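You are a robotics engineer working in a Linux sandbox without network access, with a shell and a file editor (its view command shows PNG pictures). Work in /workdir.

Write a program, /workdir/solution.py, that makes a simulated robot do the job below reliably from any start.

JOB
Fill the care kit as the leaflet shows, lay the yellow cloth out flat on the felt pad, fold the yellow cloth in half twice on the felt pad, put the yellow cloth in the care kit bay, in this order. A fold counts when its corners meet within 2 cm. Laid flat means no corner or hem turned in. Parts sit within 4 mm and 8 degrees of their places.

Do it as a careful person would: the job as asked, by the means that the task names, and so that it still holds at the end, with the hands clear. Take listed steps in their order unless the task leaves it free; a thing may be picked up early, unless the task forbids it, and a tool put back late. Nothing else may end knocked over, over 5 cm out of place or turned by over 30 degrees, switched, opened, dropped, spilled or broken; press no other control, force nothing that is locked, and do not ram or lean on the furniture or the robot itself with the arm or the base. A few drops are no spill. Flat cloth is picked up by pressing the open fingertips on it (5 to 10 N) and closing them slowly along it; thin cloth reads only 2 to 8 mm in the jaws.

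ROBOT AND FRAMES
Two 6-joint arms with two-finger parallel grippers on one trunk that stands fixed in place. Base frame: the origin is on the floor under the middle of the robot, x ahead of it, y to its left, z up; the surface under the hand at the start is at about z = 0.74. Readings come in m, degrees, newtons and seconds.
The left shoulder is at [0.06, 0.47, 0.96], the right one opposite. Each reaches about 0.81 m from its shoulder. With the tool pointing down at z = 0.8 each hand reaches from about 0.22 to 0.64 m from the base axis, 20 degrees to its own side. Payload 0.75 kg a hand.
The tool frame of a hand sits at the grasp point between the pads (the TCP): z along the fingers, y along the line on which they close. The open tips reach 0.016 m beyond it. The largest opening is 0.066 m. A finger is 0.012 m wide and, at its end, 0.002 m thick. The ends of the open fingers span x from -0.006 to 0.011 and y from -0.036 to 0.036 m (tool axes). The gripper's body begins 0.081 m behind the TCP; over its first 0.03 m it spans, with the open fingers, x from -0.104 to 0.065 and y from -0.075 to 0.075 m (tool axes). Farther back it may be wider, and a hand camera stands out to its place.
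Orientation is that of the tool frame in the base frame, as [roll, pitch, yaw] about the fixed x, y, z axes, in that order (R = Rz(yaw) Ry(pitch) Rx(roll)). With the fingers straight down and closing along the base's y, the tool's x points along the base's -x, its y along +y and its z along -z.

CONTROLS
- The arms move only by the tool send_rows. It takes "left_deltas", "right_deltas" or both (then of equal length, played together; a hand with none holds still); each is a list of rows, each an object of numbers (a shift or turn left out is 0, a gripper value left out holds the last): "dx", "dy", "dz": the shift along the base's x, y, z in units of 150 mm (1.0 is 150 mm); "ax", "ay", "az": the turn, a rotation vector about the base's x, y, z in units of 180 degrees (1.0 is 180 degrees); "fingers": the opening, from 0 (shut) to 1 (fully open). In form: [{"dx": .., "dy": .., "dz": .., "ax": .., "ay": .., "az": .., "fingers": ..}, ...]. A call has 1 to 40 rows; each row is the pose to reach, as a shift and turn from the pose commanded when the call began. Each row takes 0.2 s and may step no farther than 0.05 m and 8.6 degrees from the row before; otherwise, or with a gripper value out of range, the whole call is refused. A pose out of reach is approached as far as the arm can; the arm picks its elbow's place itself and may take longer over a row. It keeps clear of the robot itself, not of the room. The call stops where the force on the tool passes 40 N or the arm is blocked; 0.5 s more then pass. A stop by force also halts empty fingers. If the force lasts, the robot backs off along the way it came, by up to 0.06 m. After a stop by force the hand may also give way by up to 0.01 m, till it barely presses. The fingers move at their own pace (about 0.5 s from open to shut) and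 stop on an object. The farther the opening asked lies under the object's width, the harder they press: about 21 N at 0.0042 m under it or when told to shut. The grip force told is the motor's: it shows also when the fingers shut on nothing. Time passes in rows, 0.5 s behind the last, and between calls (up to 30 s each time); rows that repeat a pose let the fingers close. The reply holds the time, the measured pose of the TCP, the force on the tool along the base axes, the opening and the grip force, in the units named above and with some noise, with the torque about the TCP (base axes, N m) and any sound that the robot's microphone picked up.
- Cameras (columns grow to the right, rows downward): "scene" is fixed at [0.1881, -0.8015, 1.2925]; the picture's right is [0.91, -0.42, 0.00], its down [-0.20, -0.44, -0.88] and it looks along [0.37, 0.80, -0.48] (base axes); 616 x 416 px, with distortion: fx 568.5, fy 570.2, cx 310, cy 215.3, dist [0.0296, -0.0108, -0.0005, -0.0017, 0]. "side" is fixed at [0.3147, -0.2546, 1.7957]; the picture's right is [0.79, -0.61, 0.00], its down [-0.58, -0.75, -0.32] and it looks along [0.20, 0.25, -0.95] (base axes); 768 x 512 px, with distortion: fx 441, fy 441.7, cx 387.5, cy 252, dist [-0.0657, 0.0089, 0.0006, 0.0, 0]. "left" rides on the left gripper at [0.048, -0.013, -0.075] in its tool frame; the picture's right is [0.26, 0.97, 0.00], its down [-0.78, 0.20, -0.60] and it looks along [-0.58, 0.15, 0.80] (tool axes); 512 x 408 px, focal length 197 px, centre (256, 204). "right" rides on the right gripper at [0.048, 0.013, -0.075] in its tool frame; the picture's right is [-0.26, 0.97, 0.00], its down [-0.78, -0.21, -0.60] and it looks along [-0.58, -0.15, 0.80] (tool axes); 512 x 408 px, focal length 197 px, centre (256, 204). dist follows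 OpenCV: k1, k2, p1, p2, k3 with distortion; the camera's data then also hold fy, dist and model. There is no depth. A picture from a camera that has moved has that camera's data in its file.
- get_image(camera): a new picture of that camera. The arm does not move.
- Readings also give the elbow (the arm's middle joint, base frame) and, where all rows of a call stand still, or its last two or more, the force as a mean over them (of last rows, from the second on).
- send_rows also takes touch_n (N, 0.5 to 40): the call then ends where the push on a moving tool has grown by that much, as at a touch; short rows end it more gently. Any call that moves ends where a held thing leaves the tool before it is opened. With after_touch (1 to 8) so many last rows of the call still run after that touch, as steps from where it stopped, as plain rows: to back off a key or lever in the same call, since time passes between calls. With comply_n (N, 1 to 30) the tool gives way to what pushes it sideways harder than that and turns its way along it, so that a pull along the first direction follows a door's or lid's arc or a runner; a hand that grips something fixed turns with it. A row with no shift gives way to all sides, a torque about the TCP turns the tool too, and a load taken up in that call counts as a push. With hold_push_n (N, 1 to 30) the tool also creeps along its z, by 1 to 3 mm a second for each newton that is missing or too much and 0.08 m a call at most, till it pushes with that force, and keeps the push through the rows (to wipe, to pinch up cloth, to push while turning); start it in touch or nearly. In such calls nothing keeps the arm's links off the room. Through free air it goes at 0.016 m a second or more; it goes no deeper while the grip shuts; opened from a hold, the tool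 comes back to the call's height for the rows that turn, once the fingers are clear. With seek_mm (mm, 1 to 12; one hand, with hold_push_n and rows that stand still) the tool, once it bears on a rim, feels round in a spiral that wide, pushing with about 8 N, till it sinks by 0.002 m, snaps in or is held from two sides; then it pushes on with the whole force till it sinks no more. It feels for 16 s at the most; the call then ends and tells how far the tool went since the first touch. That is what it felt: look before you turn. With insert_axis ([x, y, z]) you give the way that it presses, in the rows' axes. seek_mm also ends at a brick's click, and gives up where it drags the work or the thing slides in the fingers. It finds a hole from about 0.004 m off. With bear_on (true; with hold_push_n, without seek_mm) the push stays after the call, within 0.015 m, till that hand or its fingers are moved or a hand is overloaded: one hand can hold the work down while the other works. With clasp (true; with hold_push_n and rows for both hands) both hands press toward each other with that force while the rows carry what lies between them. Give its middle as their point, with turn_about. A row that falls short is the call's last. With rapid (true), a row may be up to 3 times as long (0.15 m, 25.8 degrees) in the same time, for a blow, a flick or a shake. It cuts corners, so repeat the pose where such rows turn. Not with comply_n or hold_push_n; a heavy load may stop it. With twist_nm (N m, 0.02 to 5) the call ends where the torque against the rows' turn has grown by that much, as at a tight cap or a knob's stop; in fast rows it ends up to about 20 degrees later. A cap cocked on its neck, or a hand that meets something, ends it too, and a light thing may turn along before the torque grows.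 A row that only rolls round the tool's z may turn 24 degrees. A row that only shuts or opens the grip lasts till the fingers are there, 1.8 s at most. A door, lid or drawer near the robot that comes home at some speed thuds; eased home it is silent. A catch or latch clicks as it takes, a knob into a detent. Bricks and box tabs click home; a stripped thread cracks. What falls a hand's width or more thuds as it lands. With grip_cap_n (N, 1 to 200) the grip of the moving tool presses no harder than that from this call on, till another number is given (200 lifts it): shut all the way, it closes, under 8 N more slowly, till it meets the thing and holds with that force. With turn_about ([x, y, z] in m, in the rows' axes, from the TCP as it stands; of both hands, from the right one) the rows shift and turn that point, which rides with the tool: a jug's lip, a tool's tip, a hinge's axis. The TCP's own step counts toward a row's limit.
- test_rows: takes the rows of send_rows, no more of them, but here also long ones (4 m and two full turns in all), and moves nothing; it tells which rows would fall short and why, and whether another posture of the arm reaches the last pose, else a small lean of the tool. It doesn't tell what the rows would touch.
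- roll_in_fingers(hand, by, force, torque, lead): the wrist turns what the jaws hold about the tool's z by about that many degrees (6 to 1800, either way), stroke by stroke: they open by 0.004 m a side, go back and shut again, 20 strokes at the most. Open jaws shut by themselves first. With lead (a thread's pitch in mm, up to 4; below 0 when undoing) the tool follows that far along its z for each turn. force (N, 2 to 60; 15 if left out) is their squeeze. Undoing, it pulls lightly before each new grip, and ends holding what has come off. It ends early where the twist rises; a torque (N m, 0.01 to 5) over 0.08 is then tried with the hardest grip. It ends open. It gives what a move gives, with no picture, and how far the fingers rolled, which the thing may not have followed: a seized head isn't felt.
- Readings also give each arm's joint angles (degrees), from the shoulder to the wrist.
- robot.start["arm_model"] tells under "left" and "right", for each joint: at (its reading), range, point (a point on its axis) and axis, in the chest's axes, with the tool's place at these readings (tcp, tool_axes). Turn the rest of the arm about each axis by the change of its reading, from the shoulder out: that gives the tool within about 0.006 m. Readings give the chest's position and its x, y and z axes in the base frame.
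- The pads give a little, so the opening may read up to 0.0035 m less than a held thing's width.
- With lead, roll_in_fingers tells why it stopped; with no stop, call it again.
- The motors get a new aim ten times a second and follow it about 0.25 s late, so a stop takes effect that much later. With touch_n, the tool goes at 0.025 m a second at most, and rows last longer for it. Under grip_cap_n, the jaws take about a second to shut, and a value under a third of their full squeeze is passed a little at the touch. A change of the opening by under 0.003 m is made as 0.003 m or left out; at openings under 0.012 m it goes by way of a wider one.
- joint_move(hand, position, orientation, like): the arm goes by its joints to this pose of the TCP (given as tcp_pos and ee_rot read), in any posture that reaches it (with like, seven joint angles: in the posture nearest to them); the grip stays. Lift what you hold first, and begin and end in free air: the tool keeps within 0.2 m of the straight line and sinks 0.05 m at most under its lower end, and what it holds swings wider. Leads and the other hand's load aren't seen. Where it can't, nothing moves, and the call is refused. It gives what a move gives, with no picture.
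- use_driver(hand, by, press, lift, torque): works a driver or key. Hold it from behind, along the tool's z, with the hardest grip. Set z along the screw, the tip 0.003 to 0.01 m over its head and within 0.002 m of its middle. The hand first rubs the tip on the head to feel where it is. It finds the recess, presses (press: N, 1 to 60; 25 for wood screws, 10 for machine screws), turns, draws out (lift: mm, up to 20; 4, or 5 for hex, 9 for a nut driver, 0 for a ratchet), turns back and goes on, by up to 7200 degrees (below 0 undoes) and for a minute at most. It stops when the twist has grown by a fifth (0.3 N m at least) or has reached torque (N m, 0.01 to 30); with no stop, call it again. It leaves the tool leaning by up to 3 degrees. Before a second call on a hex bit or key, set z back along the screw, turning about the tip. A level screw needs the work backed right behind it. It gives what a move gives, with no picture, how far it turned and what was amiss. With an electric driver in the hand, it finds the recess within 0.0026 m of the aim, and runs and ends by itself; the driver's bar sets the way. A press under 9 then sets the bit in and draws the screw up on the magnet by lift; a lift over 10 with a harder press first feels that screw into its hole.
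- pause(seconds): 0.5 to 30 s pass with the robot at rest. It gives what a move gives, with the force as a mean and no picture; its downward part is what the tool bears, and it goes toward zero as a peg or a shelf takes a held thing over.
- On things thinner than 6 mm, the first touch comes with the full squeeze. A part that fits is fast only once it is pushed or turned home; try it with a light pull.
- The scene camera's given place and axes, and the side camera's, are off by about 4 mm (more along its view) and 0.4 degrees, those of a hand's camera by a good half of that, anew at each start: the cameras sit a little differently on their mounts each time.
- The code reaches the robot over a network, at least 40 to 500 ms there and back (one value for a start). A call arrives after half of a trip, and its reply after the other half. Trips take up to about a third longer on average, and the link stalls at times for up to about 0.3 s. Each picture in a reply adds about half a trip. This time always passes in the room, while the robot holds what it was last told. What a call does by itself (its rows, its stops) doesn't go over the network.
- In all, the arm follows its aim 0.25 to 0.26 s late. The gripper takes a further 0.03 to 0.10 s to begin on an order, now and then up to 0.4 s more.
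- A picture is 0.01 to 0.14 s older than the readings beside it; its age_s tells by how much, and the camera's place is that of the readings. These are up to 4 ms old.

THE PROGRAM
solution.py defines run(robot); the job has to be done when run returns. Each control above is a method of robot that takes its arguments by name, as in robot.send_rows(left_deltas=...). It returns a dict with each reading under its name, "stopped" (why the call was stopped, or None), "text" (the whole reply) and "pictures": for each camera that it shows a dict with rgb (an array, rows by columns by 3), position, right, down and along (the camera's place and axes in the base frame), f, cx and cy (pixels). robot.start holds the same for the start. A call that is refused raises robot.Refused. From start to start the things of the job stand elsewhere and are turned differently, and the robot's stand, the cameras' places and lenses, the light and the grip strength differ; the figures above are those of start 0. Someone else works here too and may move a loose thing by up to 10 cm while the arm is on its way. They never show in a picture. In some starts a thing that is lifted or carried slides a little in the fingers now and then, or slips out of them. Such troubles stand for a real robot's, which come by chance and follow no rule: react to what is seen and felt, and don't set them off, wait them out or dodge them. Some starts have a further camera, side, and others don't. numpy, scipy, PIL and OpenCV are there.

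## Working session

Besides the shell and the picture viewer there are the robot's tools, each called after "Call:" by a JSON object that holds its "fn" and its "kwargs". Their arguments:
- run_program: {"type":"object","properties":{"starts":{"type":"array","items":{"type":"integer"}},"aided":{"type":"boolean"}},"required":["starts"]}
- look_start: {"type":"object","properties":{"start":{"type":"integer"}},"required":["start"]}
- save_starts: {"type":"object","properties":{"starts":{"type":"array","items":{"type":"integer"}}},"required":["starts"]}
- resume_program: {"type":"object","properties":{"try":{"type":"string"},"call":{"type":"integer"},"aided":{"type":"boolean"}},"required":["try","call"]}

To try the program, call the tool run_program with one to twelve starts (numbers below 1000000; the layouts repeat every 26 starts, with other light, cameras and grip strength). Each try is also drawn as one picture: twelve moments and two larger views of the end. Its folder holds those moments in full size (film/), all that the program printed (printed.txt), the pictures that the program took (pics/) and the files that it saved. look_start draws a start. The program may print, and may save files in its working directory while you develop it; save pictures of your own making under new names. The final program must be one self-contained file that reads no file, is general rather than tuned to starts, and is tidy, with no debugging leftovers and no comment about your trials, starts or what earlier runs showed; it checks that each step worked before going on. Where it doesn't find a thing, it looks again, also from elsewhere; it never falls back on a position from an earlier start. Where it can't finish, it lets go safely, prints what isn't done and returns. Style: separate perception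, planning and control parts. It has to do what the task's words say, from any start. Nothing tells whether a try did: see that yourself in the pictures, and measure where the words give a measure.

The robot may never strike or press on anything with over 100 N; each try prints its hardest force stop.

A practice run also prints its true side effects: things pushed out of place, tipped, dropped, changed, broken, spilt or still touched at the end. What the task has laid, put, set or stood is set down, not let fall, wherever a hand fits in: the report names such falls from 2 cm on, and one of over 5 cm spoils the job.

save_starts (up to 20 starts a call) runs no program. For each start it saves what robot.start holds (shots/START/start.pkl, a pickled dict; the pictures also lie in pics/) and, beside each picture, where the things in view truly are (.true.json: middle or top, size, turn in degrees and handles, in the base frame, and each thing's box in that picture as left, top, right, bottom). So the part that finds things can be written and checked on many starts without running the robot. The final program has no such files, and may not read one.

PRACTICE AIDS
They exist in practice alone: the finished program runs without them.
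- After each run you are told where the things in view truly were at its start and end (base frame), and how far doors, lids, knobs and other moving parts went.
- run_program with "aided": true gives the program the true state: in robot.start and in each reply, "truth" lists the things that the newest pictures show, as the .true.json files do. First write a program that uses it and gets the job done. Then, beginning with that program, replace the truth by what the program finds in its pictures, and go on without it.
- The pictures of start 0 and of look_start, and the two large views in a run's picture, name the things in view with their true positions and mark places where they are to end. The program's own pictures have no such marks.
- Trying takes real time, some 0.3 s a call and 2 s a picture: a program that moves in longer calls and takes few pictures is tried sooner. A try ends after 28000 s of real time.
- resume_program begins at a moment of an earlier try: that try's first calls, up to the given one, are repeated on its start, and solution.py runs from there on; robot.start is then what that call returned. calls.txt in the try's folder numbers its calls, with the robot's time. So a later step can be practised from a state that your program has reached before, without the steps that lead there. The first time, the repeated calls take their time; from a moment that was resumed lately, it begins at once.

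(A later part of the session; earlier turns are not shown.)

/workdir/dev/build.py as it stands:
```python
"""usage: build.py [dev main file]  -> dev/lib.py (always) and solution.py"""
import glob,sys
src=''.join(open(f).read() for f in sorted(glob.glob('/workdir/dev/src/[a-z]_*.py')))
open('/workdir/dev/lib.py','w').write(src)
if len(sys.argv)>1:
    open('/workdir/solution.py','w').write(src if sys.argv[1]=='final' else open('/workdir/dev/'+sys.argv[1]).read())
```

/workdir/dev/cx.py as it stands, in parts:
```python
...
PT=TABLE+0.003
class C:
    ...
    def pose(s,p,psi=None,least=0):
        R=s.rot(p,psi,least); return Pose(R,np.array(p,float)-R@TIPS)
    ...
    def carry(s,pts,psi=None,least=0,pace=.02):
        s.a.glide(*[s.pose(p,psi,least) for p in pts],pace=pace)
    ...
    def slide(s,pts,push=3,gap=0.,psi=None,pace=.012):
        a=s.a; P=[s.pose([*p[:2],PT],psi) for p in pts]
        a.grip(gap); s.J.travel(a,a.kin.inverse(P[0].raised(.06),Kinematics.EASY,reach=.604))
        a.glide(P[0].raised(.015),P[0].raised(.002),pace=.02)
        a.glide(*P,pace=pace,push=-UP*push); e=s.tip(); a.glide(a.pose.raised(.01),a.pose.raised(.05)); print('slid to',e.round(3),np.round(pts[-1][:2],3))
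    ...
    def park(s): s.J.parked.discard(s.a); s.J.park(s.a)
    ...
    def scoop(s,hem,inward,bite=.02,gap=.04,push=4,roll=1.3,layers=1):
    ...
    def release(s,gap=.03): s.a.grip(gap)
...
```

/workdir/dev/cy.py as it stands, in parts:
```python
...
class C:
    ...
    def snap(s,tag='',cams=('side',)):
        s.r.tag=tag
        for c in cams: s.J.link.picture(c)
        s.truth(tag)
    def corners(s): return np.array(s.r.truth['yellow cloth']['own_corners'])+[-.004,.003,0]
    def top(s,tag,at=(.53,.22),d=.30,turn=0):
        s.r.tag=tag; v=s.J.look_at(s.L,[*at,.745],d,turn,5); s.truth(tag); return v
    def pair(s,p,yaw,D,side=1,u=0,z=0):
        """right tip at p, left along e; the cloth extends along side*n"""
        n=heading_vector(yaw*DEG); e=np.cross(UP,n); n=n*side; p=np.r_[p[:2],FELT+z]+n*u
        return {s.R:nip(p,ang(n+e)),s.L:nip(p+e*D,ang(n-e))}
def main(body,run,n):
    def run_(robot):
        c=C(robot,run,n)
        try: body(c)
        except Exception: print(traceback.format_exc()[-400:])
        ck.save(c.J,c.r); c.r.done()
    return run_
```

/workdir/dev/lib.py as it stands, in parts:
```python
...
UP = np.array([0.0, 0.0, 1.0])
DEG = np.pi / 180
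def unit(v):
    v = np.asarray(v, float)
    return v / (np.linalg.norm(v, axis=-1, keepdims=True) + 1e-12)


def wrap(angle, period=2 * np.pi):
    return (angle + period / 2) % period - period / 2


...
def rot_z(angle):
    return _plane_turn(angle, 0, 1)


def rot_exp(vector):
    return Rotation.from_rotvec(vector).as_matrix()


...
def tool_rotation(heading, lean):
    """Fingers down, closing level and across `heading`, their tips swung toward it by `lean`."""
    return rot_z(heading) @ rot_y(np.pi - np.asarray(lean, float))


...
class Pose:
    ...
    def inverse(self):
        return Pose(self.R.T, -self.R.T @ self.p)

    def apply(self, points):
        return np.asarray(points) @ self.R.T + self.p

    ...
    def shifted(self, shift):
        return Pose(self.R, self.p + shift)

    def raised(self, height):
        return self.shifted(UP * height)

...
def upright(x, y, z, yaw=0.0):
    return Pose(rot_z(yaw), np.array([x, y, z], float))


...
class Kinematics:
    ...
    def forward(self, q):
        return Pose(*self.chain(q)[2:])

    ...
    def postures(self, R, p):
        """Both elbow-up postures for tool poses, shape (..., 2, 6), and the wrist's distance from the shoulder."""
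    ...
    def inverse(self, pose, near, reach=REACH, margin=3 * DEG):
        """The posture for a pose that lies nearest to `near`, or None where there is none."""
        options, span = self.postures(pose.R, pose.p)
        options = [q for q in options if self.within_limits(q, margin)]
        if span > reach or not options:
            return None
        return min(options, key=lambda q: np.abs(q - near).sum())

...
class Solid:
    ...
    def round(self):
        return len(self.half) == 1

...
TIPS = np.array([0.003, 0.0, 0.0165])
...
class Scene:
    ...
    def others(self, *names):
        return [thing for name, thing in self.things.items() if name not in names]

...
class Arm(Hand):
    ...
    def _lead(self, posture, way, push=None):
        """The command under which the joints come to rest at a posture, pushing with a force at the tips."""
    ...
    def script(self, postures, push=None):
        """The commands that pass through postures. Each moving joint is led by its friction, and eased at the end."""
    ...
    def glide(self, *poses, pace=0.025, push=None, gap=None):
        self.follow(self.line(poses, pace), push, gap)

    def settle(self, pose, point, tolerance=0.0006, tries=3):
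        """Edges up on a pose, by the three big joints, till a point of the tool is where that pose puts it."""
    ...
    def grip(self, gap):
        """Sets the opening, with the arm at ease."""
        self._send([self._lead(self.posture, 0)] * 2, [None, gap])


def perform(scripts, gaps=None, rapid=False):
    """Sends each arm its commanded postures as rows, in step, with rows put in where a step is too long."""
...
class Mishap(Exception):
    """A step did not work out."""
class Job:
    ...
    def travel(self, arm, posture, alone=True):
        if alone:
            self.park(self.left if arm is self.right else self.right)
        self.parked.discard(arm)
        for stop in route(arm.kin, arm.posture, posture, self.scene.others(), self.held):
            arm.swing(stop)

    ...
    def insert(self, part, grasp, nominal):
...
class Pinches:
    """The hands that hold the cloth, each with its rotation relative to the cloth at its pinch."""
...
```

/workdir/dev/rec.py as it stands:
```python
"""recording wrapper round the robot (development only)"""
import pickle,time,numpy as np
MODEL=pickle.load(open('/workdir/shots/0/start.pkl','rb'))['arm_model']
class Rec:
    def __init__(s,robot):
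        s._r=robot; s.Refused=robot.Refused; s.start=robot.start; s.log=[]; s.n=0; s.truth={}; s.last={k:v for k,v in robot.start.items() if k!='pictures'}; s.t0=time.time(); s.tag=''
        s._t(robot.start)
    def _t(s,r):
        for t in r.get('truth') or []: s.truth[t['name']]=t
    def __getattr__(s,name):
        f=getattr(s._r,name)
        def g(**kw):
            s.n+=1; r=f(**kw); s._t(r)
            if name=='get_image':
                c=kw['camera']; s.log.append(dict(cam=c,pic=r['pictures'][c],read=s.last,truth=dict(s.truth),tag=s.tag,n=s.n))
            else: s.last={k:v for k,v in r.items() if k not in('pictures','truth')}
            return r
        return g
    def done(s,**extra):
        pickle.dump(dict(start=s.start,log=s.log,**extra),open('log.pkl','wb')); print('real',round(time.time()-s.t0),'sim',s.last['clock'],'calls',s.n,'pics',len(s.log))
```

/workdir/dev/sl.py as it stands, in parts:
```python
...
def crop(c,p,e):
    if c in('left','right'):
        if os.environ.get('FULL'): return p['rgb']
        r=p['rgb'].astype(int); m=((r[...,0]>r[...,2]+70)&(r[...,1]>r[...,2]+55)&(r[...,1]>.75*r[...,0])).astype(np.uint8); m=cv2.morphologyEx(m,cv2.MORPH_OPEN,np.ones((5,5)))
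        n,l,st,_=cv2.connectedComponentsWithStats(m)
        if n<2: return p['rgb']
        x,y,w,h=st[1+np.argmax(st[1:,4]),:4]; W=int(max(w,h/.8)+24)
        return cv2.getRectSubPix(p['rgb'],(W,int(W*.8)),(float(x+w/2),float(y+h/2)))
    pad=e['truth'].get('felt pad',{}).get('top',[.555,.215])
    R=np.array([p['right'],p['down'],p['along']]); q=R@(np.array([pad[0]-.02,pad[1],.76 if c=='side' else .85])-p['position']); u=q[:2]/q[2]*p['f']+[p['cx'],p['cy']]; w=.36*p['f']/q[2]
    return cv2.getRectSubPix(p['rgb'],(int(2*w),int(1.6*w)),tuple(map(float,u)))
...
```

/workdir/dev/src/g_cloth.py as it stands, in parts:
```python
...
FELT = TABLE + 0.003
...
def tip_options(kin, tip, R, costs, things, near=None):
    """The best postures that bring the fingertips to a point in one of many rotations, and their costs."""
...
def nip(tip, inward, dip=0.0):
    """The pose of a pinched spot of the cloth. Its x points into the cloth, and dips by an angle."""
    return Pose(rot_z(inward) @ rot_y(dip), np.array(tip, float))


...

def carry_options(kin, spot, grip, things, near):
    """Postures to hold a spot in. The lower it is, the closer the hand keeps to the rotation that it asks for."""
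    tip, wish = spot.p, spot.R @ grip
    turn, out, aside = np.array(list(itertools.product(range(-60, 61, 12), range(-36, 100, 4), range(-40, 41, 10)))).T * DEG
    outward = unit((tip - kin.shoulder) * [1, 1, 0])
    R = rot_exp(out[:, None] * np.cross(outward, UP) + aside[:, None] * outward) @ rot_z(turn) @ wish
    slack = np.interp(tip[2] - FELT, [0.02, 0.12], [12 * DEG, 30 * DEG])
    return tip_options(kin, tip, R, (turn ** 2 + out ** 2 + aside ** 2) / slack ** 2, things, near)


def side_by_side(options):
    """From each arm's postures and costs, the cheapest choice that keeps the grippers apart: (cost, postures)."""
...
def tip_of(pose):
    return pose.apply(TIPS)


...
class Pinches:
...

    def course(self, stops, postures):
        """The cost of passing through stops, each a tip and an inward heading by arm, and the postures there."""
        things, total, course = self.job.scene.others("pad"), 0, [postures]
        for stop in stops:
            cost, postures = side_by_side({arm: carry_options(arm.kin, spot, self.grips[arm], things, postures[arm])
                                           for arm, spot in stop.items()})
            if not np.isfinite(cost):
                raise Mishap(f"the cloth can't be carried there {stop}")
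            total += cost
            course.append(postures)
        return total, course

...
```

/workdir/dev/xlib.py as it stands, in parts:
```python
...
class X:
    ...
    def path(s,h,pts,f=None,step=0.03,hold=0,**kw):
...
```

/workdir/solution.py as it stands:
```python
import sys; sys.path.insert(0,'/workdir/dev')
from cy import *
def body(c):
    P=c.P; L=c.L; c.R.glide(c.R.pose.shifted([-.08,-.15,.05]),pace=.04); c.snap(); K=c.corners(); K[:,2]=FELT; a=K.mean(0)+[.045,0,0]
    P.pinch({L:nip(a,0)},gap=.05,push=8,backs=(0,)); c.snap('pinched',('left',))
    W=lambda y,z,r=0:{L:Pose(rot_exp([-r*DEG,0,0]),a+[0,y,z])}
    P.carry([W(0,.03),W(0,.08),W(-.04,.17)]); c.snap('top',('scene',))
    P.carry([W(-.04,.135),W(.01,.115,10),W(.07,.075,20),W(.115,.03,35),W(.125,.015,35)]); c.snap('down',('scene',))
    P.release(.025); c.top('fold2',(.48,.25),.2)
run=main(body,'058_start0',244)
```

Call:
{"fn": "resume_program", "kwargs": {"try": "058_start0", "call": 244, "aided": true}}

```text
start 0: the program ran to its end; ended at 400 s after 20 calls; force stops 0; side effects: none; picture: runs/064_start0/film.png
truly, at the start (base frame, m): care kit tray middle [0.501, -0.112, 0.753], turned -95.0 degrees; small oil bottle middle [0.746, -0.207, 0.783], turned -114.0 degrees; beeswax tin middle [0.707, -0.355, 0.752], turned -89.0 degrees; round wax dauber middle [0.672, -0.287, 0.776], turned -94.0 degrees; cork rubbing block middle [0.628, -0.389, 0.756], turned -110.0 degrees; cream filler stick middle [0.456, -0.35, 0.774], turned -77.0 degrees; orange filler stick middle [0.485, -0.291, 0.774], turned -77.0 degrees; red filler stick middle [0.496, -0.34, 0.774], turned -77.0 degrees; black filler stick middle [0.444, -0.301, 0.774], turned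 -77.0 degrees; yellow cloth middle [0.54, 0.24, 0.763], its own corners [[0.505, 0.229, 0.744], [0.56, 0.159, 0.744], [0.48, 0.21, 0.769], [0.612, 0.332, 0.748]], 20% lying open; felt pad top [0.555, 0.215, 0.743], turned -90.0 degrees; care kit bay top [0.448, -0.107, 0.746], turned -95.0 degrees; wax stick block middle [0.47, -0.32, 0.749], turned -77.0 degrees
truly, at the end (base frame, m): care kit tray middle [0.501, -0.112, 0.753], turned -95.0 degrees; small oil bottle middle [0.746, -0.207, 0.783], turned -114.0 degrees; beeswax tin middle [0.707, -0.355, 0.752], turned -89.0 degrees; round wax dauber middle [0.672, -0.287, 0.776], turned -94.0 degrees; cork rubbing block middle [0.628, -0.389, 0.756], turned -110.0 degrees; cream filler stick middle [0.456, -0.35, 0.774], turned -77.0 degrees; orange filler stick middle [0.485, -0.291, 0.774], turned -77.0 degrees; red filler stick middle [0.496, -0.34, 0.774], turned -77.0 degrees; black filler stick middle [0.444, -0.301, 0.774], turned -77.0 degrees; yellow cloth middle [0.469, 0.236, 0.758], its own corners [[0.442, 0.197, 0.761], [0.436, 0.213, 0.751], [0.442, 0.306, 0.744], [0.419, 0.106, 0.744]], 25% lying open; felt pad top [0.555, 0.215, 0.743], turned -90.0 degrees; care kit bay top [0.448, -0.107, 0.746], turned -95.0 degrees; wax stick block middle [0.47, -0.32, 0.749], turned -77.0 degrees; leaflet middle [0.859, 0.066, 0.873], turned -88.0 degrees
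 [[427, 66, 748], [427, 332, 747], [423, 339, 744], [425, 66, 744]] top 0.76 open 0.5
pinch left 0.0 [33. 44. 82. -0. 54. 33.] [0.1 0.3 0.7] z0 0.9 gap 0.0092
pinched [[421, 86, 747], [418, 312, 749], [422, 330, 745], [422, 81, 744]] top 0.767 open 0.46
top [[431, 163, 781], [425, 167, 797], [434, 303, 744], [421, 82, 744]] top 0.923 open 0.21
down [[438, 201, 761], [431, 217, 751], [438, 309, 744], [415, 110, 745]] top 0.788 open 0.25
fold2 [[438, 200, 761], [432, 216, 751], [438, 309, 744], [415, 109, 744]] top 0.786 open 0.25
checkpoint  call 264
real 59 sim 400.2 calls 264 pics 5
```

```bash
cd /workdir/dev; python sl.py last left,right,scene,side 4 360 1
```

```text
/workdir/runs/064_start0/log.pkl 5
```

View /workdir/view/a.png

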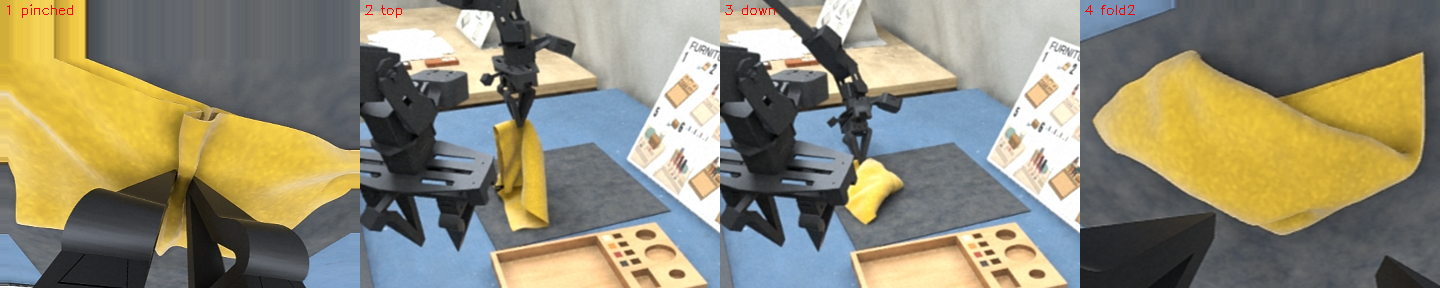

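```bash
cd /workdir/dev; cat > m_c1.py <<'E'
import sys; sys.path.insert(0,'/workdir/dev')
from cx import *
import cy
def body(c):
    J=c.J; L=J.left; J.right.glide(J.right.pose.shifted([-.08,-.15,.05]),pace=.04); J.parked.add(J.right); c.snap(); K=c.corners(); K[:,2]=PT
    a=(K[1]+K[2])/2+[.064,0,0]; b=(K[0]+K[3])/2+[.064,0,0]; n=unit(b-a)
    c.scoop(a,n,bite=.02,gap=.04); c.snap('pinched',('left',))
    P=Pinches(J); P.grips={L:L.pose.R}; a=a+n*.02; b=b-n*.018
    W=lambda t,z,r=0:{L:Pose(rot_exp([r*DEG,0,0]),a+(b-a)*t+[0,0,z])}
    P.carry([W(0.01,.025),W(.12,.07),W(.3,.11),W(.5,.125)]); c.snap('top',('scene',))
    P.carry([W(.7,.11,10),W(.88,.07,20)]); c.snap('3/4',('scene',))
    P.carry([W(1,.035,25),W(1,.012,20)]); c.snap('down',('scene','left'))
    P.release(.03); c.top('fold2',(.48,.15),.2)
run=main(body,'058_start0',244)
E
python build.py m_c1.py
```

```text
(no output)
```

Call:
{"fn": "resume_program", "kwargs": {"try": "058_start0", "call": 244, "aided": true}}

```text
start 0: the program ran to its end; ended at 399 s after 23 calls; force stops 0; side effects: none; picture: runs/065_start0/film.png
truly, at the start (base frame, m): care kit tray middle [0.501, -0.112, 0.753], turned -95.0 degrees; small oil bottle middle [0.746, -0.207, 0.783], turned -114.0 degrees; beeswax tin middle [0.707, -0.355, 0.752], turned -89.0 degrees; round wax dauber middle [0.672, -0.287, 0.776], turned -94.0 degrees; cork rubbing block middle [0.628, -0.389, 0.756], turned -110.0 degrees; cream filler stick middle [0.456, -0.35, 0.774], turned -77.0 degrees; orange filler stick middle [0.485, -0.291, 0.774], turned -77.0 degrees; red filler stick middle [0.496, -0.34, 0.774], turned -77.0 degrees; black filler stick middle [0.444, -0.301, 0.774], turned -77.0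 degrees; yellow cloth middle [0.54, 0.24, 0.763], its own corners [[0.505, 0.229, 0.744], [0.56, 0.159, 0.744], [0.48, 0.21, 0.769], [0.612, 0.332, 0.748]], 20% lying open; felt pad top [0.555, 0.215, 0.743], turned -90.0 degrees; care kit bay top [0.448, -0.107, 0.746], turned -95.0 degrees; wax stick block middle [0.47, -0.32, 0.749], turned -77.0 degrees
truly, at the end (base frame, m): care kit tray middle [0.501, -0.112, 0.753], turned -95.0 degrees; small oil bottle middle [0.746, -0.207, 0.783], turned -114.0 degrees; beeswax tin middle [0.707, -0.355, 0.752], turned -89.0 degrees; round wax dauber middle [0.672, -0.287, 0.776], turned -94.0 degrees; cork rubbing block middle [0.628, -0.389, 0.756], turned -110.0 degrees; cream filler stick middle [0.456, -0.35, 0.774], turned -77.0 degrees; orange filler stick middle [0.485, -0.291, 0.774], turned -77.0 degrees; red filler stick middle [0.496, -0.34, 0.774], turned -77.0 degrees; black filler stick middle [0.444, -0.301, 0.774], turned -77.0 degrees; yellow cloth middle [0.495, 0.125, 0.749], its own corners [[0.428, 0.063, 0.745], [0.44, 0.049, 0.753], [0.451, 0.06, 0.756], [0.429, 0.063, 0.744]], 25% lying open; felt pad top [0.555, 0.215, 0.743], turned -90.0 degrees; care kit bay top [0.448, -0.107, 0.746], turned -95.0 degrees; wax stick block middle [0.47, -0.32, 0.749], turned -77.0 degrees; leaflet middle [0.859, 0.066, 0.873], turned -88.0 degrees
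 [[431, 63, 748], [431, 329, 747], [427, 336, 744], [429, 63, 744]] top 0.76 open 0.5
scoop z0 -0.0 gap 0.0032 [2.3 5.7 1.4]
pinched [[431, 63, 748], [436, 333, 746], [434, 338, 744], [429, 63, 744]] top 0.77 open 0.48
top [[431, 63, 748], [443, 234, 849], [441, 234, 863], [429, 63, 744]] top 0.881 open 0.3
3/4 [[431, 63, 748], [426, 107, 807], [436, 137, 821], [429, 63, 744]] top 0.844 open 0.24
down [[428, 63, 745], [448, 50, 761], [440, 70, 765], [429, 63, 744]] top 0.791 open 0.25
fold2 [[428, 63, 745], [440, 49, 753], [451, 60, 756], [429, 63, 744]] top 0.771 open 0.25
checkpoint  call 267
real 49 sim 398.7 calls 267 pics 7
```

```bash
cd /workdir/dev; python sl.py last left,right,scene,side 3 400 1
```

```text
/workdir/runs/065_start0/log.pkl 7
```

View /workdir/view/a.png

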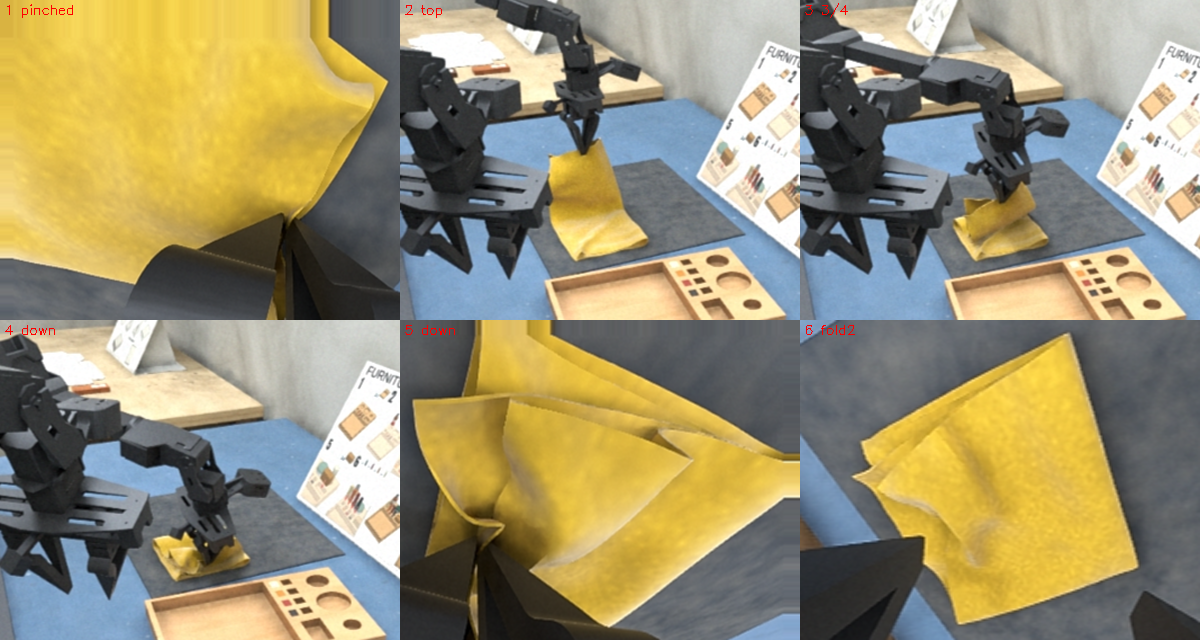

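```bash
cd /workdir/dev; cat >> src/g_cloth.py <<'E'

    def swing(self, stops):
        """Passes through the stops quickly, one to a row."""
        _, course = self.course(stops, {arm: arm.posture for arm in stops[0]})
        perform({arm: arm.script([postures[arm] for postures in course[1:]]) for arm in stops[0]}, rapid=True)
E
cat > m_c1.py <<'E'
import sys; sys.path.insert(0,'/workdir/dev')
from cy import *
def body(c):
    P=c.P; L,R=c.L,c.R; D=np.linalg.norm(tip_of(L.pose)-tip_of(R.pose)); print(tip_of(R.pose),D)
    P.grips={R:rot_z(-45*DEG)@tool_rotation(45*DEG,20*DEG),L:rot_z(45*DEG)@tool_rotation(-45*DEG,0)}
    W=lambda x,z:c.pair((x,.075),0,D,1,0,z)
    T=[([.42,.47,.55,.60,.58,.53,.48,.44,.41,.39],[.29,.29,.28,.26,.20,.14,.09,.05,.03,.02]),
       ([.40,.50,.60,.55,.46,.40,.39],[.29,.29,.27,.18,.09,.03,.02]),
       ([.33,.43,.55,.50,.43,.39],[.29,.29,.26,.16,.07,.02]),
       ([.33,.43,.55,.55,.47,.41,.39],[.29,.29,.29,.22,.12,.05,.02])]
    for xs,zs in T:
        P.carry([W(xs[0],zs[0])],.035); c.r.pause(seconds=1.5)
        P.swing([W(x,z) for x,z in zip(xs[1:],zs[1:])]); c.snap('flung',('side',))
        P.carry([W(.42,.15)],.035)
run=main(body,'058_start0',233)
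E
python build.py m_c1.py
```

```text
(no output)
```

Call:
{"fn": "resume_program", "kwargs": {"try": "058_start0", "call": 233, "aided": true}}

```text
start 0: the program ran to its end; ended at 403 s after 21 calls; force stops 0; side effects: ck cloth is still touched; picture: runs/066_start0/film.png
truly, at the start (base frame, m): care kit tray middle [0.501, -0.112, 0.753], turned -95.0 degrees; small oil bottle middle [0.746, -0.207, 0.783], turned -114.0 degrees; beeswax tin middle [0.707, -0.355, 0.752], turned -89.0 degrees; round wax dauber middle [0.672, -0.287, 0.776], turned -94.0 degrees; cork rubbing block middle [0.628, -0.389, 0.756], turned -110.0 degrees; cream filler stick middle [0.456, -0.35, 0.774], turned -77.0 degrees; orange filler stick middle [0.485, -0.291, 0.774], turned -77.0 degrees; red filler stick middle [0.496, -0.34, 0.774], turned -77.0 degrees; black filler stick middle [0.444, -0.301, 0.774], turned -77.0 degrees; yellow cloth middle [0.54, 0.24, 0.763], its own corners [[0.505, 0.229, 0.744], [0.56, 0.159, 0.744], [0.48, 0.21, 0.769], [0.612, 0.332, 0.748]], 20% lying open; felt pad top [0.555, 0.215, 0.743], turned -90.0 degrees; care kit bay top [0.448, -0.107, 0.746], turned -95.0 degrees; wax stick block middle [0.47, -0.32, 0.749], turned -77.0 degrees
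truly, at the end (base frame, m): care kit tray middle [0.501, -0.112, 0.753], turned -95.0 degrees; small oil bottle middle [0.746, -0.207, 0.783], turned -114.0 degrees; beeswax tin middle [0.707, -0.355, 0.752], turned -89.0 degrees; round wax dauber middle [0.672, -0.287, 0.776], turned -94.0 degrees; cork rubbing block middle [0.628, -0.389, 0.756], turned -110.0 degrees; cream filler stick middle [0.456, -0.35, 0.774], turned -77.0 degrees; orange filler stick middle [0.485, -0.291, 0.774], turned -77.0 degrees; red filler stick middle [0.496, -0.34, 0.774], turned -77.0 degrees; black filler stick middle [0.444, -0.301, 0.774], turned -77.0 degrees; yellow cloth middle [0.493, 0.199, 0.805], its own corners [[0.42, 0.063, 0.889], [0.419, 0.327, 0.896], [0.59, 0.341, 0.749], [0.592, 0.075, 0.761]], 65% lying open; felt pad top [0.555, 0.215, 0.743], turned -90.0 degrees; care kit bay top [0.448, -0.107, 0.746], turned -95.0 degrees; wax stick block middle [0.47, -0.32, 0.749], turned -77.0 degrees; leaflet middle [0.859, 0.066, 0.873], turned -88.0 degrees
[0.40170005 0.07971441 1.03877081] 0.2545304980417652
flung [[382, 69, 763], [388, 328, 767], [620, 337, 744], [642, 65, 747]] top 0.779 open 0.91
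flung [[382, 67, 767], [394, 330, 765], [590, 321, 744], [637, 55, 750]] top 0.777 open 0.86
flung [[382, 66, 761], [387, 326, 761], [490, 317, 746], [561, 74, 744]] top 0.774 open 0.65
flung [[385, 67, 767], [391, 331, 764], [628, 333, 744], [635, 68, 761]] top 0.777 open 0.92
checkpoint  call 254
real 110 sim 402.9 calls 254 pics 4
```

```bash
cd /workdir/dev; python sl.py last left,right,scene,side 4 360 0
```

```text
/workdir/runs/066_start0/log.pkl 4
```

View /workdir/view/a.png

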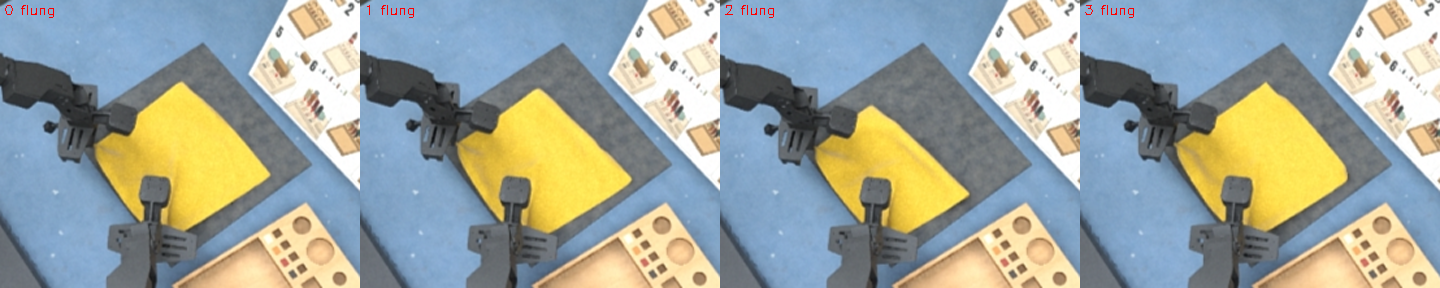

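```bash
cd /workdir/dev; python - <<'E'
p='src/g_cloth.py'; s=open(p).read(); s=s[:s.index("\n    def swing(self, stops)")]; open(p,'w').write(s)
E
cat > m_c1.py <<'E'
import sys; sys.path.insert(0,'/workdir/dev')
from cx import *
def body(c):
    J=c.J; L=J.left; c.park(); J.parked.discard(J.right); J.park(J.right); c.snap('start'); 
    def edge(far):
        K=c.corners(); K[:,2]=PT; o=np.argsort(K[:,0]); m=K[o[2:] if far else o[:2]].mean(0); return m,unit(K.mean(0)-m)
    m,n=edge(0); p=m+n*.025; c.slide([p,p-n*.08],push=3,gap=.066,psi=0); c.park(); c.snap('slide near')
    m,n=edge(1); p=m+n*.025; c.slide([p,p-n*.08],push=3,gap=.066,psi=0); c.park(); c.snap('slide far')
    m,n=edge(0); p=m+n*.02; c.slide([p,p-n*.08],push=2,gap=.0,psi=0); c.park(); c.snap('shut near')
    m,n=edge(1); p=m+n*.02; c.slide([p,p-n*.08],push=2,gap=.0,psi=0); c.park(); c.snap('shut far')
run=main(body,'037_start0',216)
E
python build.py m_c1.py
```

```text
(no output)
```

Call:
{"fn": "resume_program", "kwargs": {"try": "037_start0", "call": 216, "aided": true}}

```text
start 0: the program ran to its end; ended at 375 s after 32 calls; force stops 0; side effects: none; picture: runs/067_start0/film.png
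truly, at the start (base frame, m): care kit tray middle [0.501, -0.112, 0.753], turned -95.0 degrees; small oil bottle middle [0.746, -0.207, 0.783], turned -114.0 degrees; beeswax tin middle [0.707, -0.355, 0.752], turned -89.0 degrees; round wax dauber middle [0.672, -0.287, 0.776], turned -94.0 degrees; cork rubbing block middle [0.628, -0.389, 0.756], turned -110.0 degrees; cream filler stick middle [0.456, -0.35, 0.774], turned -77.0 degrees; orange filler stick middle [0.485, -0.291, 0.774], turned -77.0 degrees; red filler stick middle [0.496, -0.34, 0.774], turned -77.0 degrees; black filler stick middle [0.444, -0.301, 0.774], turned -77.0 degrees; yellow cloth middle [0.54, 0.24, 0.763], its own corners [[0.505, 0.229, 0.744], [0.56, 0.159, 0.744], [0.48, 0.21, 0.769], [0.612, 0.332, 0.748]], 20% lying open; felt pad top [0.555, 0.215, 0.743], turned -90.0 degrees; care kit bay top [0.448, -0.107, 0.746], turned -95.0 degrees; wax stick block middle [0.47, -0.32, 0.749], turned -77.0 degrees
truly, at the end (base frame, m): care kit tray middle [0.501, -0.112, 0.753], turned -95.0 degrees; small oil bottle middle [0.746, -0.207, 0.783], turned -114.0 degrees; beeswax tin middle [0.707, -0.355, 0.752], turned -89.0 degrees; round wax dauber middle [0.672, -0.287, 0.776], turned -94.0 degrees; cork rubbing block middle [0.628, -0.389, 0.756], turned -110.0 degrees; cream filler stick middle [0.456, -0.35, 0.774], turned -77.0 degrees; orange filler stick middle [0.485, -0.291, 0.774], turned -77.0 degrees; red filler stick middle [0.496, -0.34, 0.774], turned -77.0 degrees; black filler stick middle [0.444, -0.301, 0.774], turned -77.0 degrees; yellow cloth middle [0.553, 0.235, 0.746], its own corners [[0.4, 0.123, 0.744], [0.427, 0.376, 0.744], [0.704, 0.356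, 0.749], [0.667, 0.084, 0.747]], 96% lying open; felt pad top [0.555, 0.215, 0.743], turned -90.0 degrees; care kit bay top [0.448, -0.107, 0.746], turned -95.0 degrees; wax stick block middle [0.47, -0.32, 0.749], turned -77.0 degrees
start [[381, 113, 744], [422, 388, 744], [691, 350, 751], [643, 83, 747]] top 0.758 open 0.97
slid to [0.342 0.262 0.741] [0.343 0.26 ]
slide near [[337, 118, 741], [363, 395, 743], [637, 364, 751], [606, 95, 747]] top 0.751 open 0.99
slid to [0.671 0.223 0.744] [0.672 0.227]
slide far [[406, 114, 744], [429, 381, 744], [704, 358, 749], [673, 84, 747]] top 0.756 open 0.98
slid to [0.351 0.257 0.741] [0.354 0.256]
shut near [[345, 118, 741], [374, 395, 744], [647, 361, 752], [613, 94, 747]] top 0.752 open 0.99
slid to [0.685 0.22  0.745] [0.686 0.224]
shut far [[400, 123, 744], [427, 376, 744], [704, 356, 749], [667, 84, 747]] top 0.768 open 0.96
checkpoint  call 248
real 62 sim 374.6 calls 248 pics 5
```

```bash
cd /workdir/dev; python sl.py last left,right,scene,side 5 320 0
```

```text
/workdir/runs/067_start0/log.pkl 5
```

View /workdir/view/a.png

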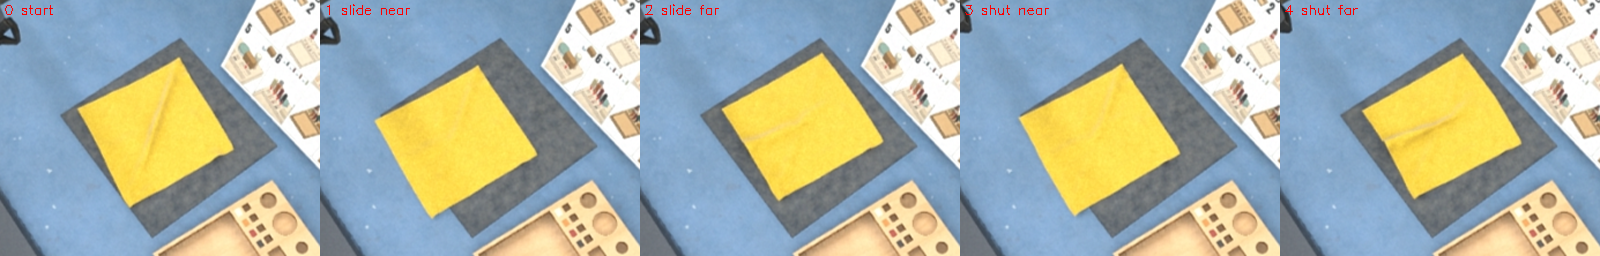

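```bash
cd /workdir/dev; python - <<'E'
p='src/g_cloth.py'; s=open(p).read()
s=s.replace('''def carry_options(''','''def scoop_options(kin, spot, things, tilt):
    """Postures to scoop up an edge in: the jaws close along the spot's x, the inner finger raised by a tilt."""
    side, lean = np.array(list(itertools.product((-90, 90), range(-40, 56, 2)))).T
    R = rot_exp(-tilt * spot.R[:, 1]) @ tool_rotation(spot.yaw + side * DEG, lean * DEG)
    return tip_options(kin, spot.p, R, (lean / 25) ** 2, things)


def carry_options(''')
s=s.replace('''    def course(self''','''    def scoop(self, arm, spot, tilt, gap=0.04, push=4):
        """The inner finger holds the cloth down at the spot, and the outer one sweeps the edge up against it."""
        cost, postures = side_by_side({arm: scoop_options(arm.kin, spot, self.job.scene.others("pad"), tilt)})
        if not np.isfinite(cost):
            raise Mishap("the cloth is out of reach")
        shut = arm.kin.forward(postures[arm])
        tool = shut.shifted(-spot.R[:, 0] * gap / 2 + UP * np.sin(tilt) * gap / 2)
        arm.grip(gap)
        self.job.travel(arm, arm.kin.inverse(tool.raised(0.06), postures[arm], reach=0.604))
        arm.glide(tool.raised(0.02), tool.raised(0.005), pace=0.02)
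        arm.settle(tool.raised(0.005), TIPS, 0.001, 1)
        arm.glide(tool, pace=0.01, push=-UP * push)
        z0 = tip_of(arm.pose)[2] - tip_of(tool)[2]
        for _ in range(4):
            gaps = [*np.linspace(arm.gap, 0, max(1, int(arm.gap / 0.005)) + 1)[1:], 0]
            way = [arm.kin.inverse(Pose(shut.R, shut.p + (tool.p - shut.p) * g / gap), postures[arm], reach=0.604) for g in gaps]
            try:
                perform({arm: [arm._lead(q, np.sign(way[-1] - arm.posture), -UP * push) for q in way]}, gaps)
                break
            except Interrupted:
                pass
        self.grips[arm] = spot.R.T @ shut.R
        print('scoop', arm.hand, round(cost, 1), (postures[arm] / DEG).round(), ((tip_of(arm.pose) - spot.p) * 1000).round(1), 'z0', round(z0 * 1000, 1), 'gap', arm.gap)

    def course(self''')
open(p,'w').write(s)
E
cat > m_c1.py <<'E'
import sys; sys.path.insert(0,'/workdir/dev')
from cy import *
def body(c):
    P=c.P; L,R=c.L,c.R; c.J.parked.discard(R); c.snap(); T=c.J.scene.things['tray'].pose; T=upright(*T.p,wrap(T.yaw,np.pi)); B=T@upright(-.054,0,.006)
    a=np.array([.495,.063+.025,FELT]); P.scoop(L,nip(a,90*DEG),8*DEG,gap=.05); c.snap('scooped',('left',))
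    P.carry([{L:nip(a+[0,y,z],90*DEG)} for y,z in((0,.03),(.02,.09),(.03,.17))]); c.snap('hang',('scene',))
    W=lambda v,z:{L:nip(B.apply([0,v,z]),B.yaw+90*DEG)}
    P.carry([W(-.07,.17),W(-.07,.115)]); c.snap('over',('scene',))
    P.carry([W(-.035,.10),W(.01,.07),W(.045,.03),W(.05,.018)]); c.snap('down',('scene',))
    P.release(.03); c.top('bay',B.p[:2],.2)
run=main(body,'065_start0',267)
E
python build.py m_c1.py
```

```text
(no output)
```

Call:
{"fn": "resume_program", "kwargs": {"try": "065_start0", "call": 267, "aided": true}}

```text
start 0: the program ran to its end; ended at 405 s after 5 calls; force stops 0; side effects: none; picture: runs/068_start0/film.png
truly, at the start (base frame, m): care kit tray middle [0.501, -0.112, 0.753], turned -95.0 degrees; small oil bottle middle [0.746, -0.207, 0.783], turned -114.0 degrees; beeswax tin middle [0.707, -0.355, 0.752], turned -89.0 degrees; round wax dauber middle [0.672, -0.287, 0.776], turned -94.0 degrees; cork rubbing block middle [0.628, -0.389, 0.756], turned -110.0 degrees; cream filler stick middle [0.456, -0.35, 0.774], turned -77.0 degrees; orange filler stick middle [0.485, -0.291, 0.774], turned -77.0 degrees; red filler stick middle [0.496, -0.34, 0.774], turned -77.0 degrees; black filler stick middle [0.444, -0.301, 0.774], turned -77.0 degrees; yellow cloth middle [0.54, 0.24, 0.763], its own corners [[0.505, 0.229, 0.744], [0.56, 0.159, 0.744], [0.48, 0.21, 0.769], [0.612, 0.332, 0.748]], 20% lying open; felt pad top [0.555, 0.215, 0.743], turned -90.0 degrees; care kit bay top [0.448, -0.107, 0.746], turned -95.0 degrees; wax stick block middle [0.47, -0.32, 0.749], turned -77.0 degrees
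truly, at the end (base frame, m): care kit tray middle [0.501, -0.112, 0.753], turned -95.0 degrees; small oil bottle middle [0.746, -0.207, 0.783], turned -114.0 degrees; beeswax tin middle [0.707, -0.355, 0.752], turned -89.0 degrees; round wax dauber middle [0.672, -0.287, 0.776], turned -94.0 degrees; cork rubbing block middle [0.628, -0.389, 0.756], turned -110.0 degrees; cream filler stick middle [0.456, -0.35, 0.774], turned -77.0 degrees; orange filler stick middle [0.485, -0.291, 0.774], turned -77.0 degrees; red filler stick middle [0.496, -0.34, 0.774], turned -77.0 degrees; black filler stick middle [0.444, -0.301, 0.774], turned -77.0 degrees; yellow cloth middle [0.495, 0.125, 0.749], its own corners [[0.428, 0.063, 0.745], [0.44, 0.049, 0.753], [0.451, 0.06, 0.756], [0.429, 0.063, 0.744]], 25% lying open; felt pad top [0.555, 0.215, 0.743], turned -90.0 degrees; care kit bay top [0.448, -0.107, 0.746], turned -95.0 degrees; wax stick block middle [0.47, -0.32, 0.749], turned -77.0 degrees; leaflet middle [0.859, 0.066, 0.873], turned -88.0 degrees
 [[424, 66, 745], [436, 52, 753], [447, 63, 756], [425, 66, 744]] top 0.771 open 0.25
.02), tool.raised(0.005), pace=0.02)
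    ~~~~~~~~~^^^^^^^^^^^^^^^^^^^^^^^^^^^^^^^^^^^^^^^^^^^^^^^^^^
  File "/workdir/dev/lib.py", line 1334, in glide
    self.follow(self.line(poses, pace), push, gap)
                ~~~~~~~~~^^^^^^^^^^^^^
  File "/workdir/dev/lib.py", line 1328, in line
    raise Interrupted("a pose on the way is out of reach")
lib.Interrupted: a pose on the way is out of reach

checkpoint  call 272
real 6 sim 405.2 calls 272 pics 1
```

```bash
cd /workdir/dev; sed -i "s/pad\[0\]-.02,pad\[1\],/pad[0]-.02,pad[1]-float(os.environ.get('DY',0)),/" sl.py; DY=.2 FULL=1 python sl.py last left,right,scene,side 3 420 1
```

```text
Traceback (most recent call last):
  File "/workdir/dev/sl.py", line 22, in <module>
    save('a',sheet(ims[a:b],cols)); print(d,len(ims))
             ~~~~~^^^^^^^^^^^^^^^
  File "/workdir/dev/common.py", line 12, in sheet
    h=max(i.shape[0] for i in ims); w=max(i.shape[1] for i in ims)
ValueError: max() iterable argument is empty
```

View /workdir/view/a.png

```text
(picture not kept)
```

```bash
cd /workdir/dev; python - <<'E'
p='src/g_cloth.py'; s=open(p).read()
s=s.replace('''        cost, postures = side_by_side({arm: scoop_options(arm.kin, spot, self.job.scene.others("pad"), tilt)})
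''','''        wide = spot.shifted((UP * np.sin(tilt) - spot.R[:, 0]) * gap / 2)
        farther = max(spot, wide, key=lambda end: np.linalg.norm(end.p - arm.kin.shoulder))
        cost, postures = side_by_side({arm: scoop_options(arm.kin, farther, self.job.scene.others("pad"), tilt)})
''').replace('''        shut = arm.kin.forward(postures[arm])
        tool = shut.shifted(-spot.R[:, 0] * gap / 2 + UP * np.sin(tilt) * gap / 2)
''','''        shut, tool = (arm.kin.forward(postures[arm]).shifted(end.p - farther.p) for end in (spot, wide))
''')
open(p,'w').write(s)
E
python build.py m_c1.py
```

```text
(no output)
```

Call:
{"fn": "resume_program", "kwargs": {"try": "065_start0", "call": 267, "aided": true}}

```text
start 0: the program ran to its end; ended at 429 s after 21 calls; force stops 0; side effects: none; picture: runs/069_start0/film.png
truly, at the start (base frame, m): care kit tray middle [0.501, -0.112, 0.753], turned -95.0 degrees; small oil bottle middle [0.746, -0.207, 0.783], turned -114.0 degrees; beeswax tin middle [0.707, -0.355, 0.752], turned -89.0 degrees; round wax dauber middle [0.672, -0.287, 0.776], turned -94.0 degrees; cork rubbing block middle [0.628, -0.389, 0.756], turned -110.0 degrees; cream filler stick middle [0.456, -0.35, 0.774], turned -77.0 degrees; orange filler stick middle [0.485, -0.291, 0.774], turned -77.0 degrees; red filler stick middle [0.496, -0.34, 0.774], turned -77.0 degrees; black filler stick middle [0.444, -0.301, 0.774], turned -77.0 degrees; yellow cloth middle [0.54, 0.24, 0.763], its own corners [[0.505, 0.229, 0.744], [0.56, 0.159, 0.744], [0.48, 0.21, 0.769], [0.612, 0.332, 0.748]], 20% lying open; felt pad top [0.555, 0.215, 0.743], turned -90.0 degrees; care kit bay top [0.448, -0.107, 0.746], turned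 -95.0 degrees; wax stick block middle [0.47, -0.32, 0.749], turned -77.0 degrees
truly, at the end (base frame, m): care kit tray middle [0.501, -0.112, 0.753], turned -95.0 degrees; small oil bottle middle [0.746, -0.207, 0.783], turned -114.0 degrees; beeswax tin middle [0.707, -0.355, 0.752], turned -89.0 degrees; round wax dauber middle [0.672, -0.287, 0.776], turned -94.0 degrees; cork rubbing block middle [0.628, -0.389, 0.756], turned -110.0 degrees; cream filler stick middle [0.456, -0.35, 0.774], turned -77.0 degrees; orange filler stick middle [0.485, -0.291, 0.774], turned -77.0 degrees; red filler stick middle [0.496, -0.34, 0.774], turned -77.0 degrees; black filler stick middle [0.444, -0.301, 0.774], turned -77.0 degrees; yellow cloth middle [0.454, -0.115, 0.759], its own corners [[0.386, -0.053, 0.752], [0.411, -0.04, 0.774], [0.405, -0.071, 0.749], [0.359, -0.178, 0.748]], 25% lying open; felt pad top [0.555, 0.215, 0.743], turned -90.0 degrees; care kit bay top [0.448, -0.107, 0.746], turned -95.0 degrees; wax stick block middle [0.47, -0.32, 0.749], turned -77.0 degrees
 [[424, 66, 745], [436, 52, 753], [447, 63, 756], [425, 66, 744]] top 0.771 open 0.25
scoop left 0.4 [  48.   64.   43.  -15.   72. -128.] [-2.1 -8.5  9.4] z0 1.5 gap 0.0036
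scooped [[426, 66, 746], [458, 61, 756], [452, 65, 777], [429, 66, 744]] top 0.78 open 0.23
hang [[427, 102, 914], [449, 105, 934], [429, 182, 756], [433, 97, 908]] top 0.934 open 0.12
over [[372, -168, 835], [389, -161, 869], [399, -79, 752], [355, -175, 750]] top 0.873 open 0.26
down [[382, -50, 749], [404, -39, 762], [401, -68, 748], [355, -175, 748]] top 0.805 open 0.23
bay [[382, -50, 752], [407, -37, 774], [401, -68, 749], [355, -175, 748]] top 0.804 open 0.25
checkpoint  call 288
real 74 sim 429.1 calls 288 pics 6
```

```bash
cd /workdir/dev; DY=.2 FULL=1 python sl.py last left,right,scene,side 3 420 1
```

```text
/workdir/runs/069_start0/log.pkl 6
```

View /workdir/view/a.png

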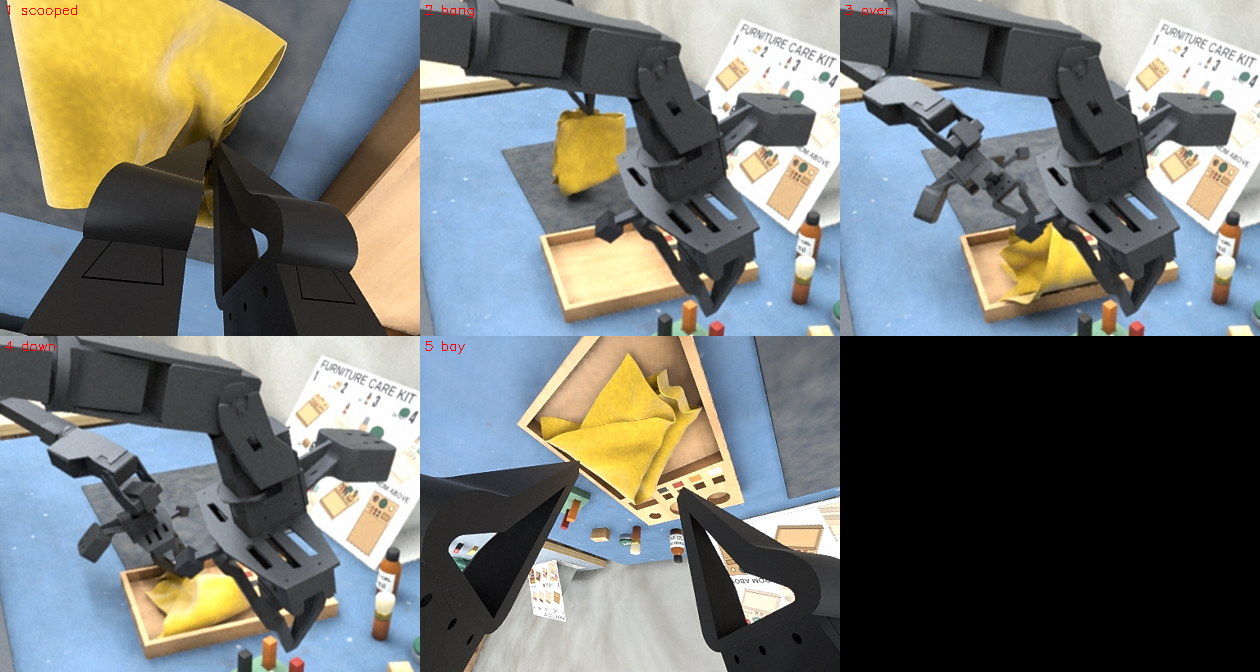

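```bash
cd /workdir/dev; cat > m_c1.py <<'E'
import sys; sys.path.insert(0,'/workdir/dev')
from cy import *
def body(c):
    P=c.P; L,R=c.L,c.R; c.J.parked.add(R); R.glide(R.pose.shifted([0,-.12,0]),pace=.04); c.snap(); T=c.J.scene.things['tray'].pose; T=upright(*T.p,wrap(T.yaw,np.pi)); B=T@upright(-.054,0,.006)
    a=np.array([.49,.198-.025,FELT]); P.scoop(L,nip(a,-90*DEG),3*DEG,gap=.05); c.snap('scooped',('left',))
    P.carry([{L:nip(a+[0,y,z],-90*DEG)} for y,z in((0,.03),(-.02,.09),(-.03,.16))]); c.snap('hang',('scene',))
    W=lambda v,z:{L:nip(B.apply([0,v,z]),B.yaw-90*DEG)}
    P.carry([W(-.07,.16),W(-.07,.115)]); c.snap('over',('scene',))
    P.carry([W(-.035,.10),W(.01,.07),W(.045,.03),W(.05,.018)]); c.snap('down',('scene',))
    P.release(.03); c.top('bay',B.p[:2]+[.03,-.03],.24)
run=main(body,'065_start0',267)
E
python build.py m_c1.py
```

```text
(no output)
```

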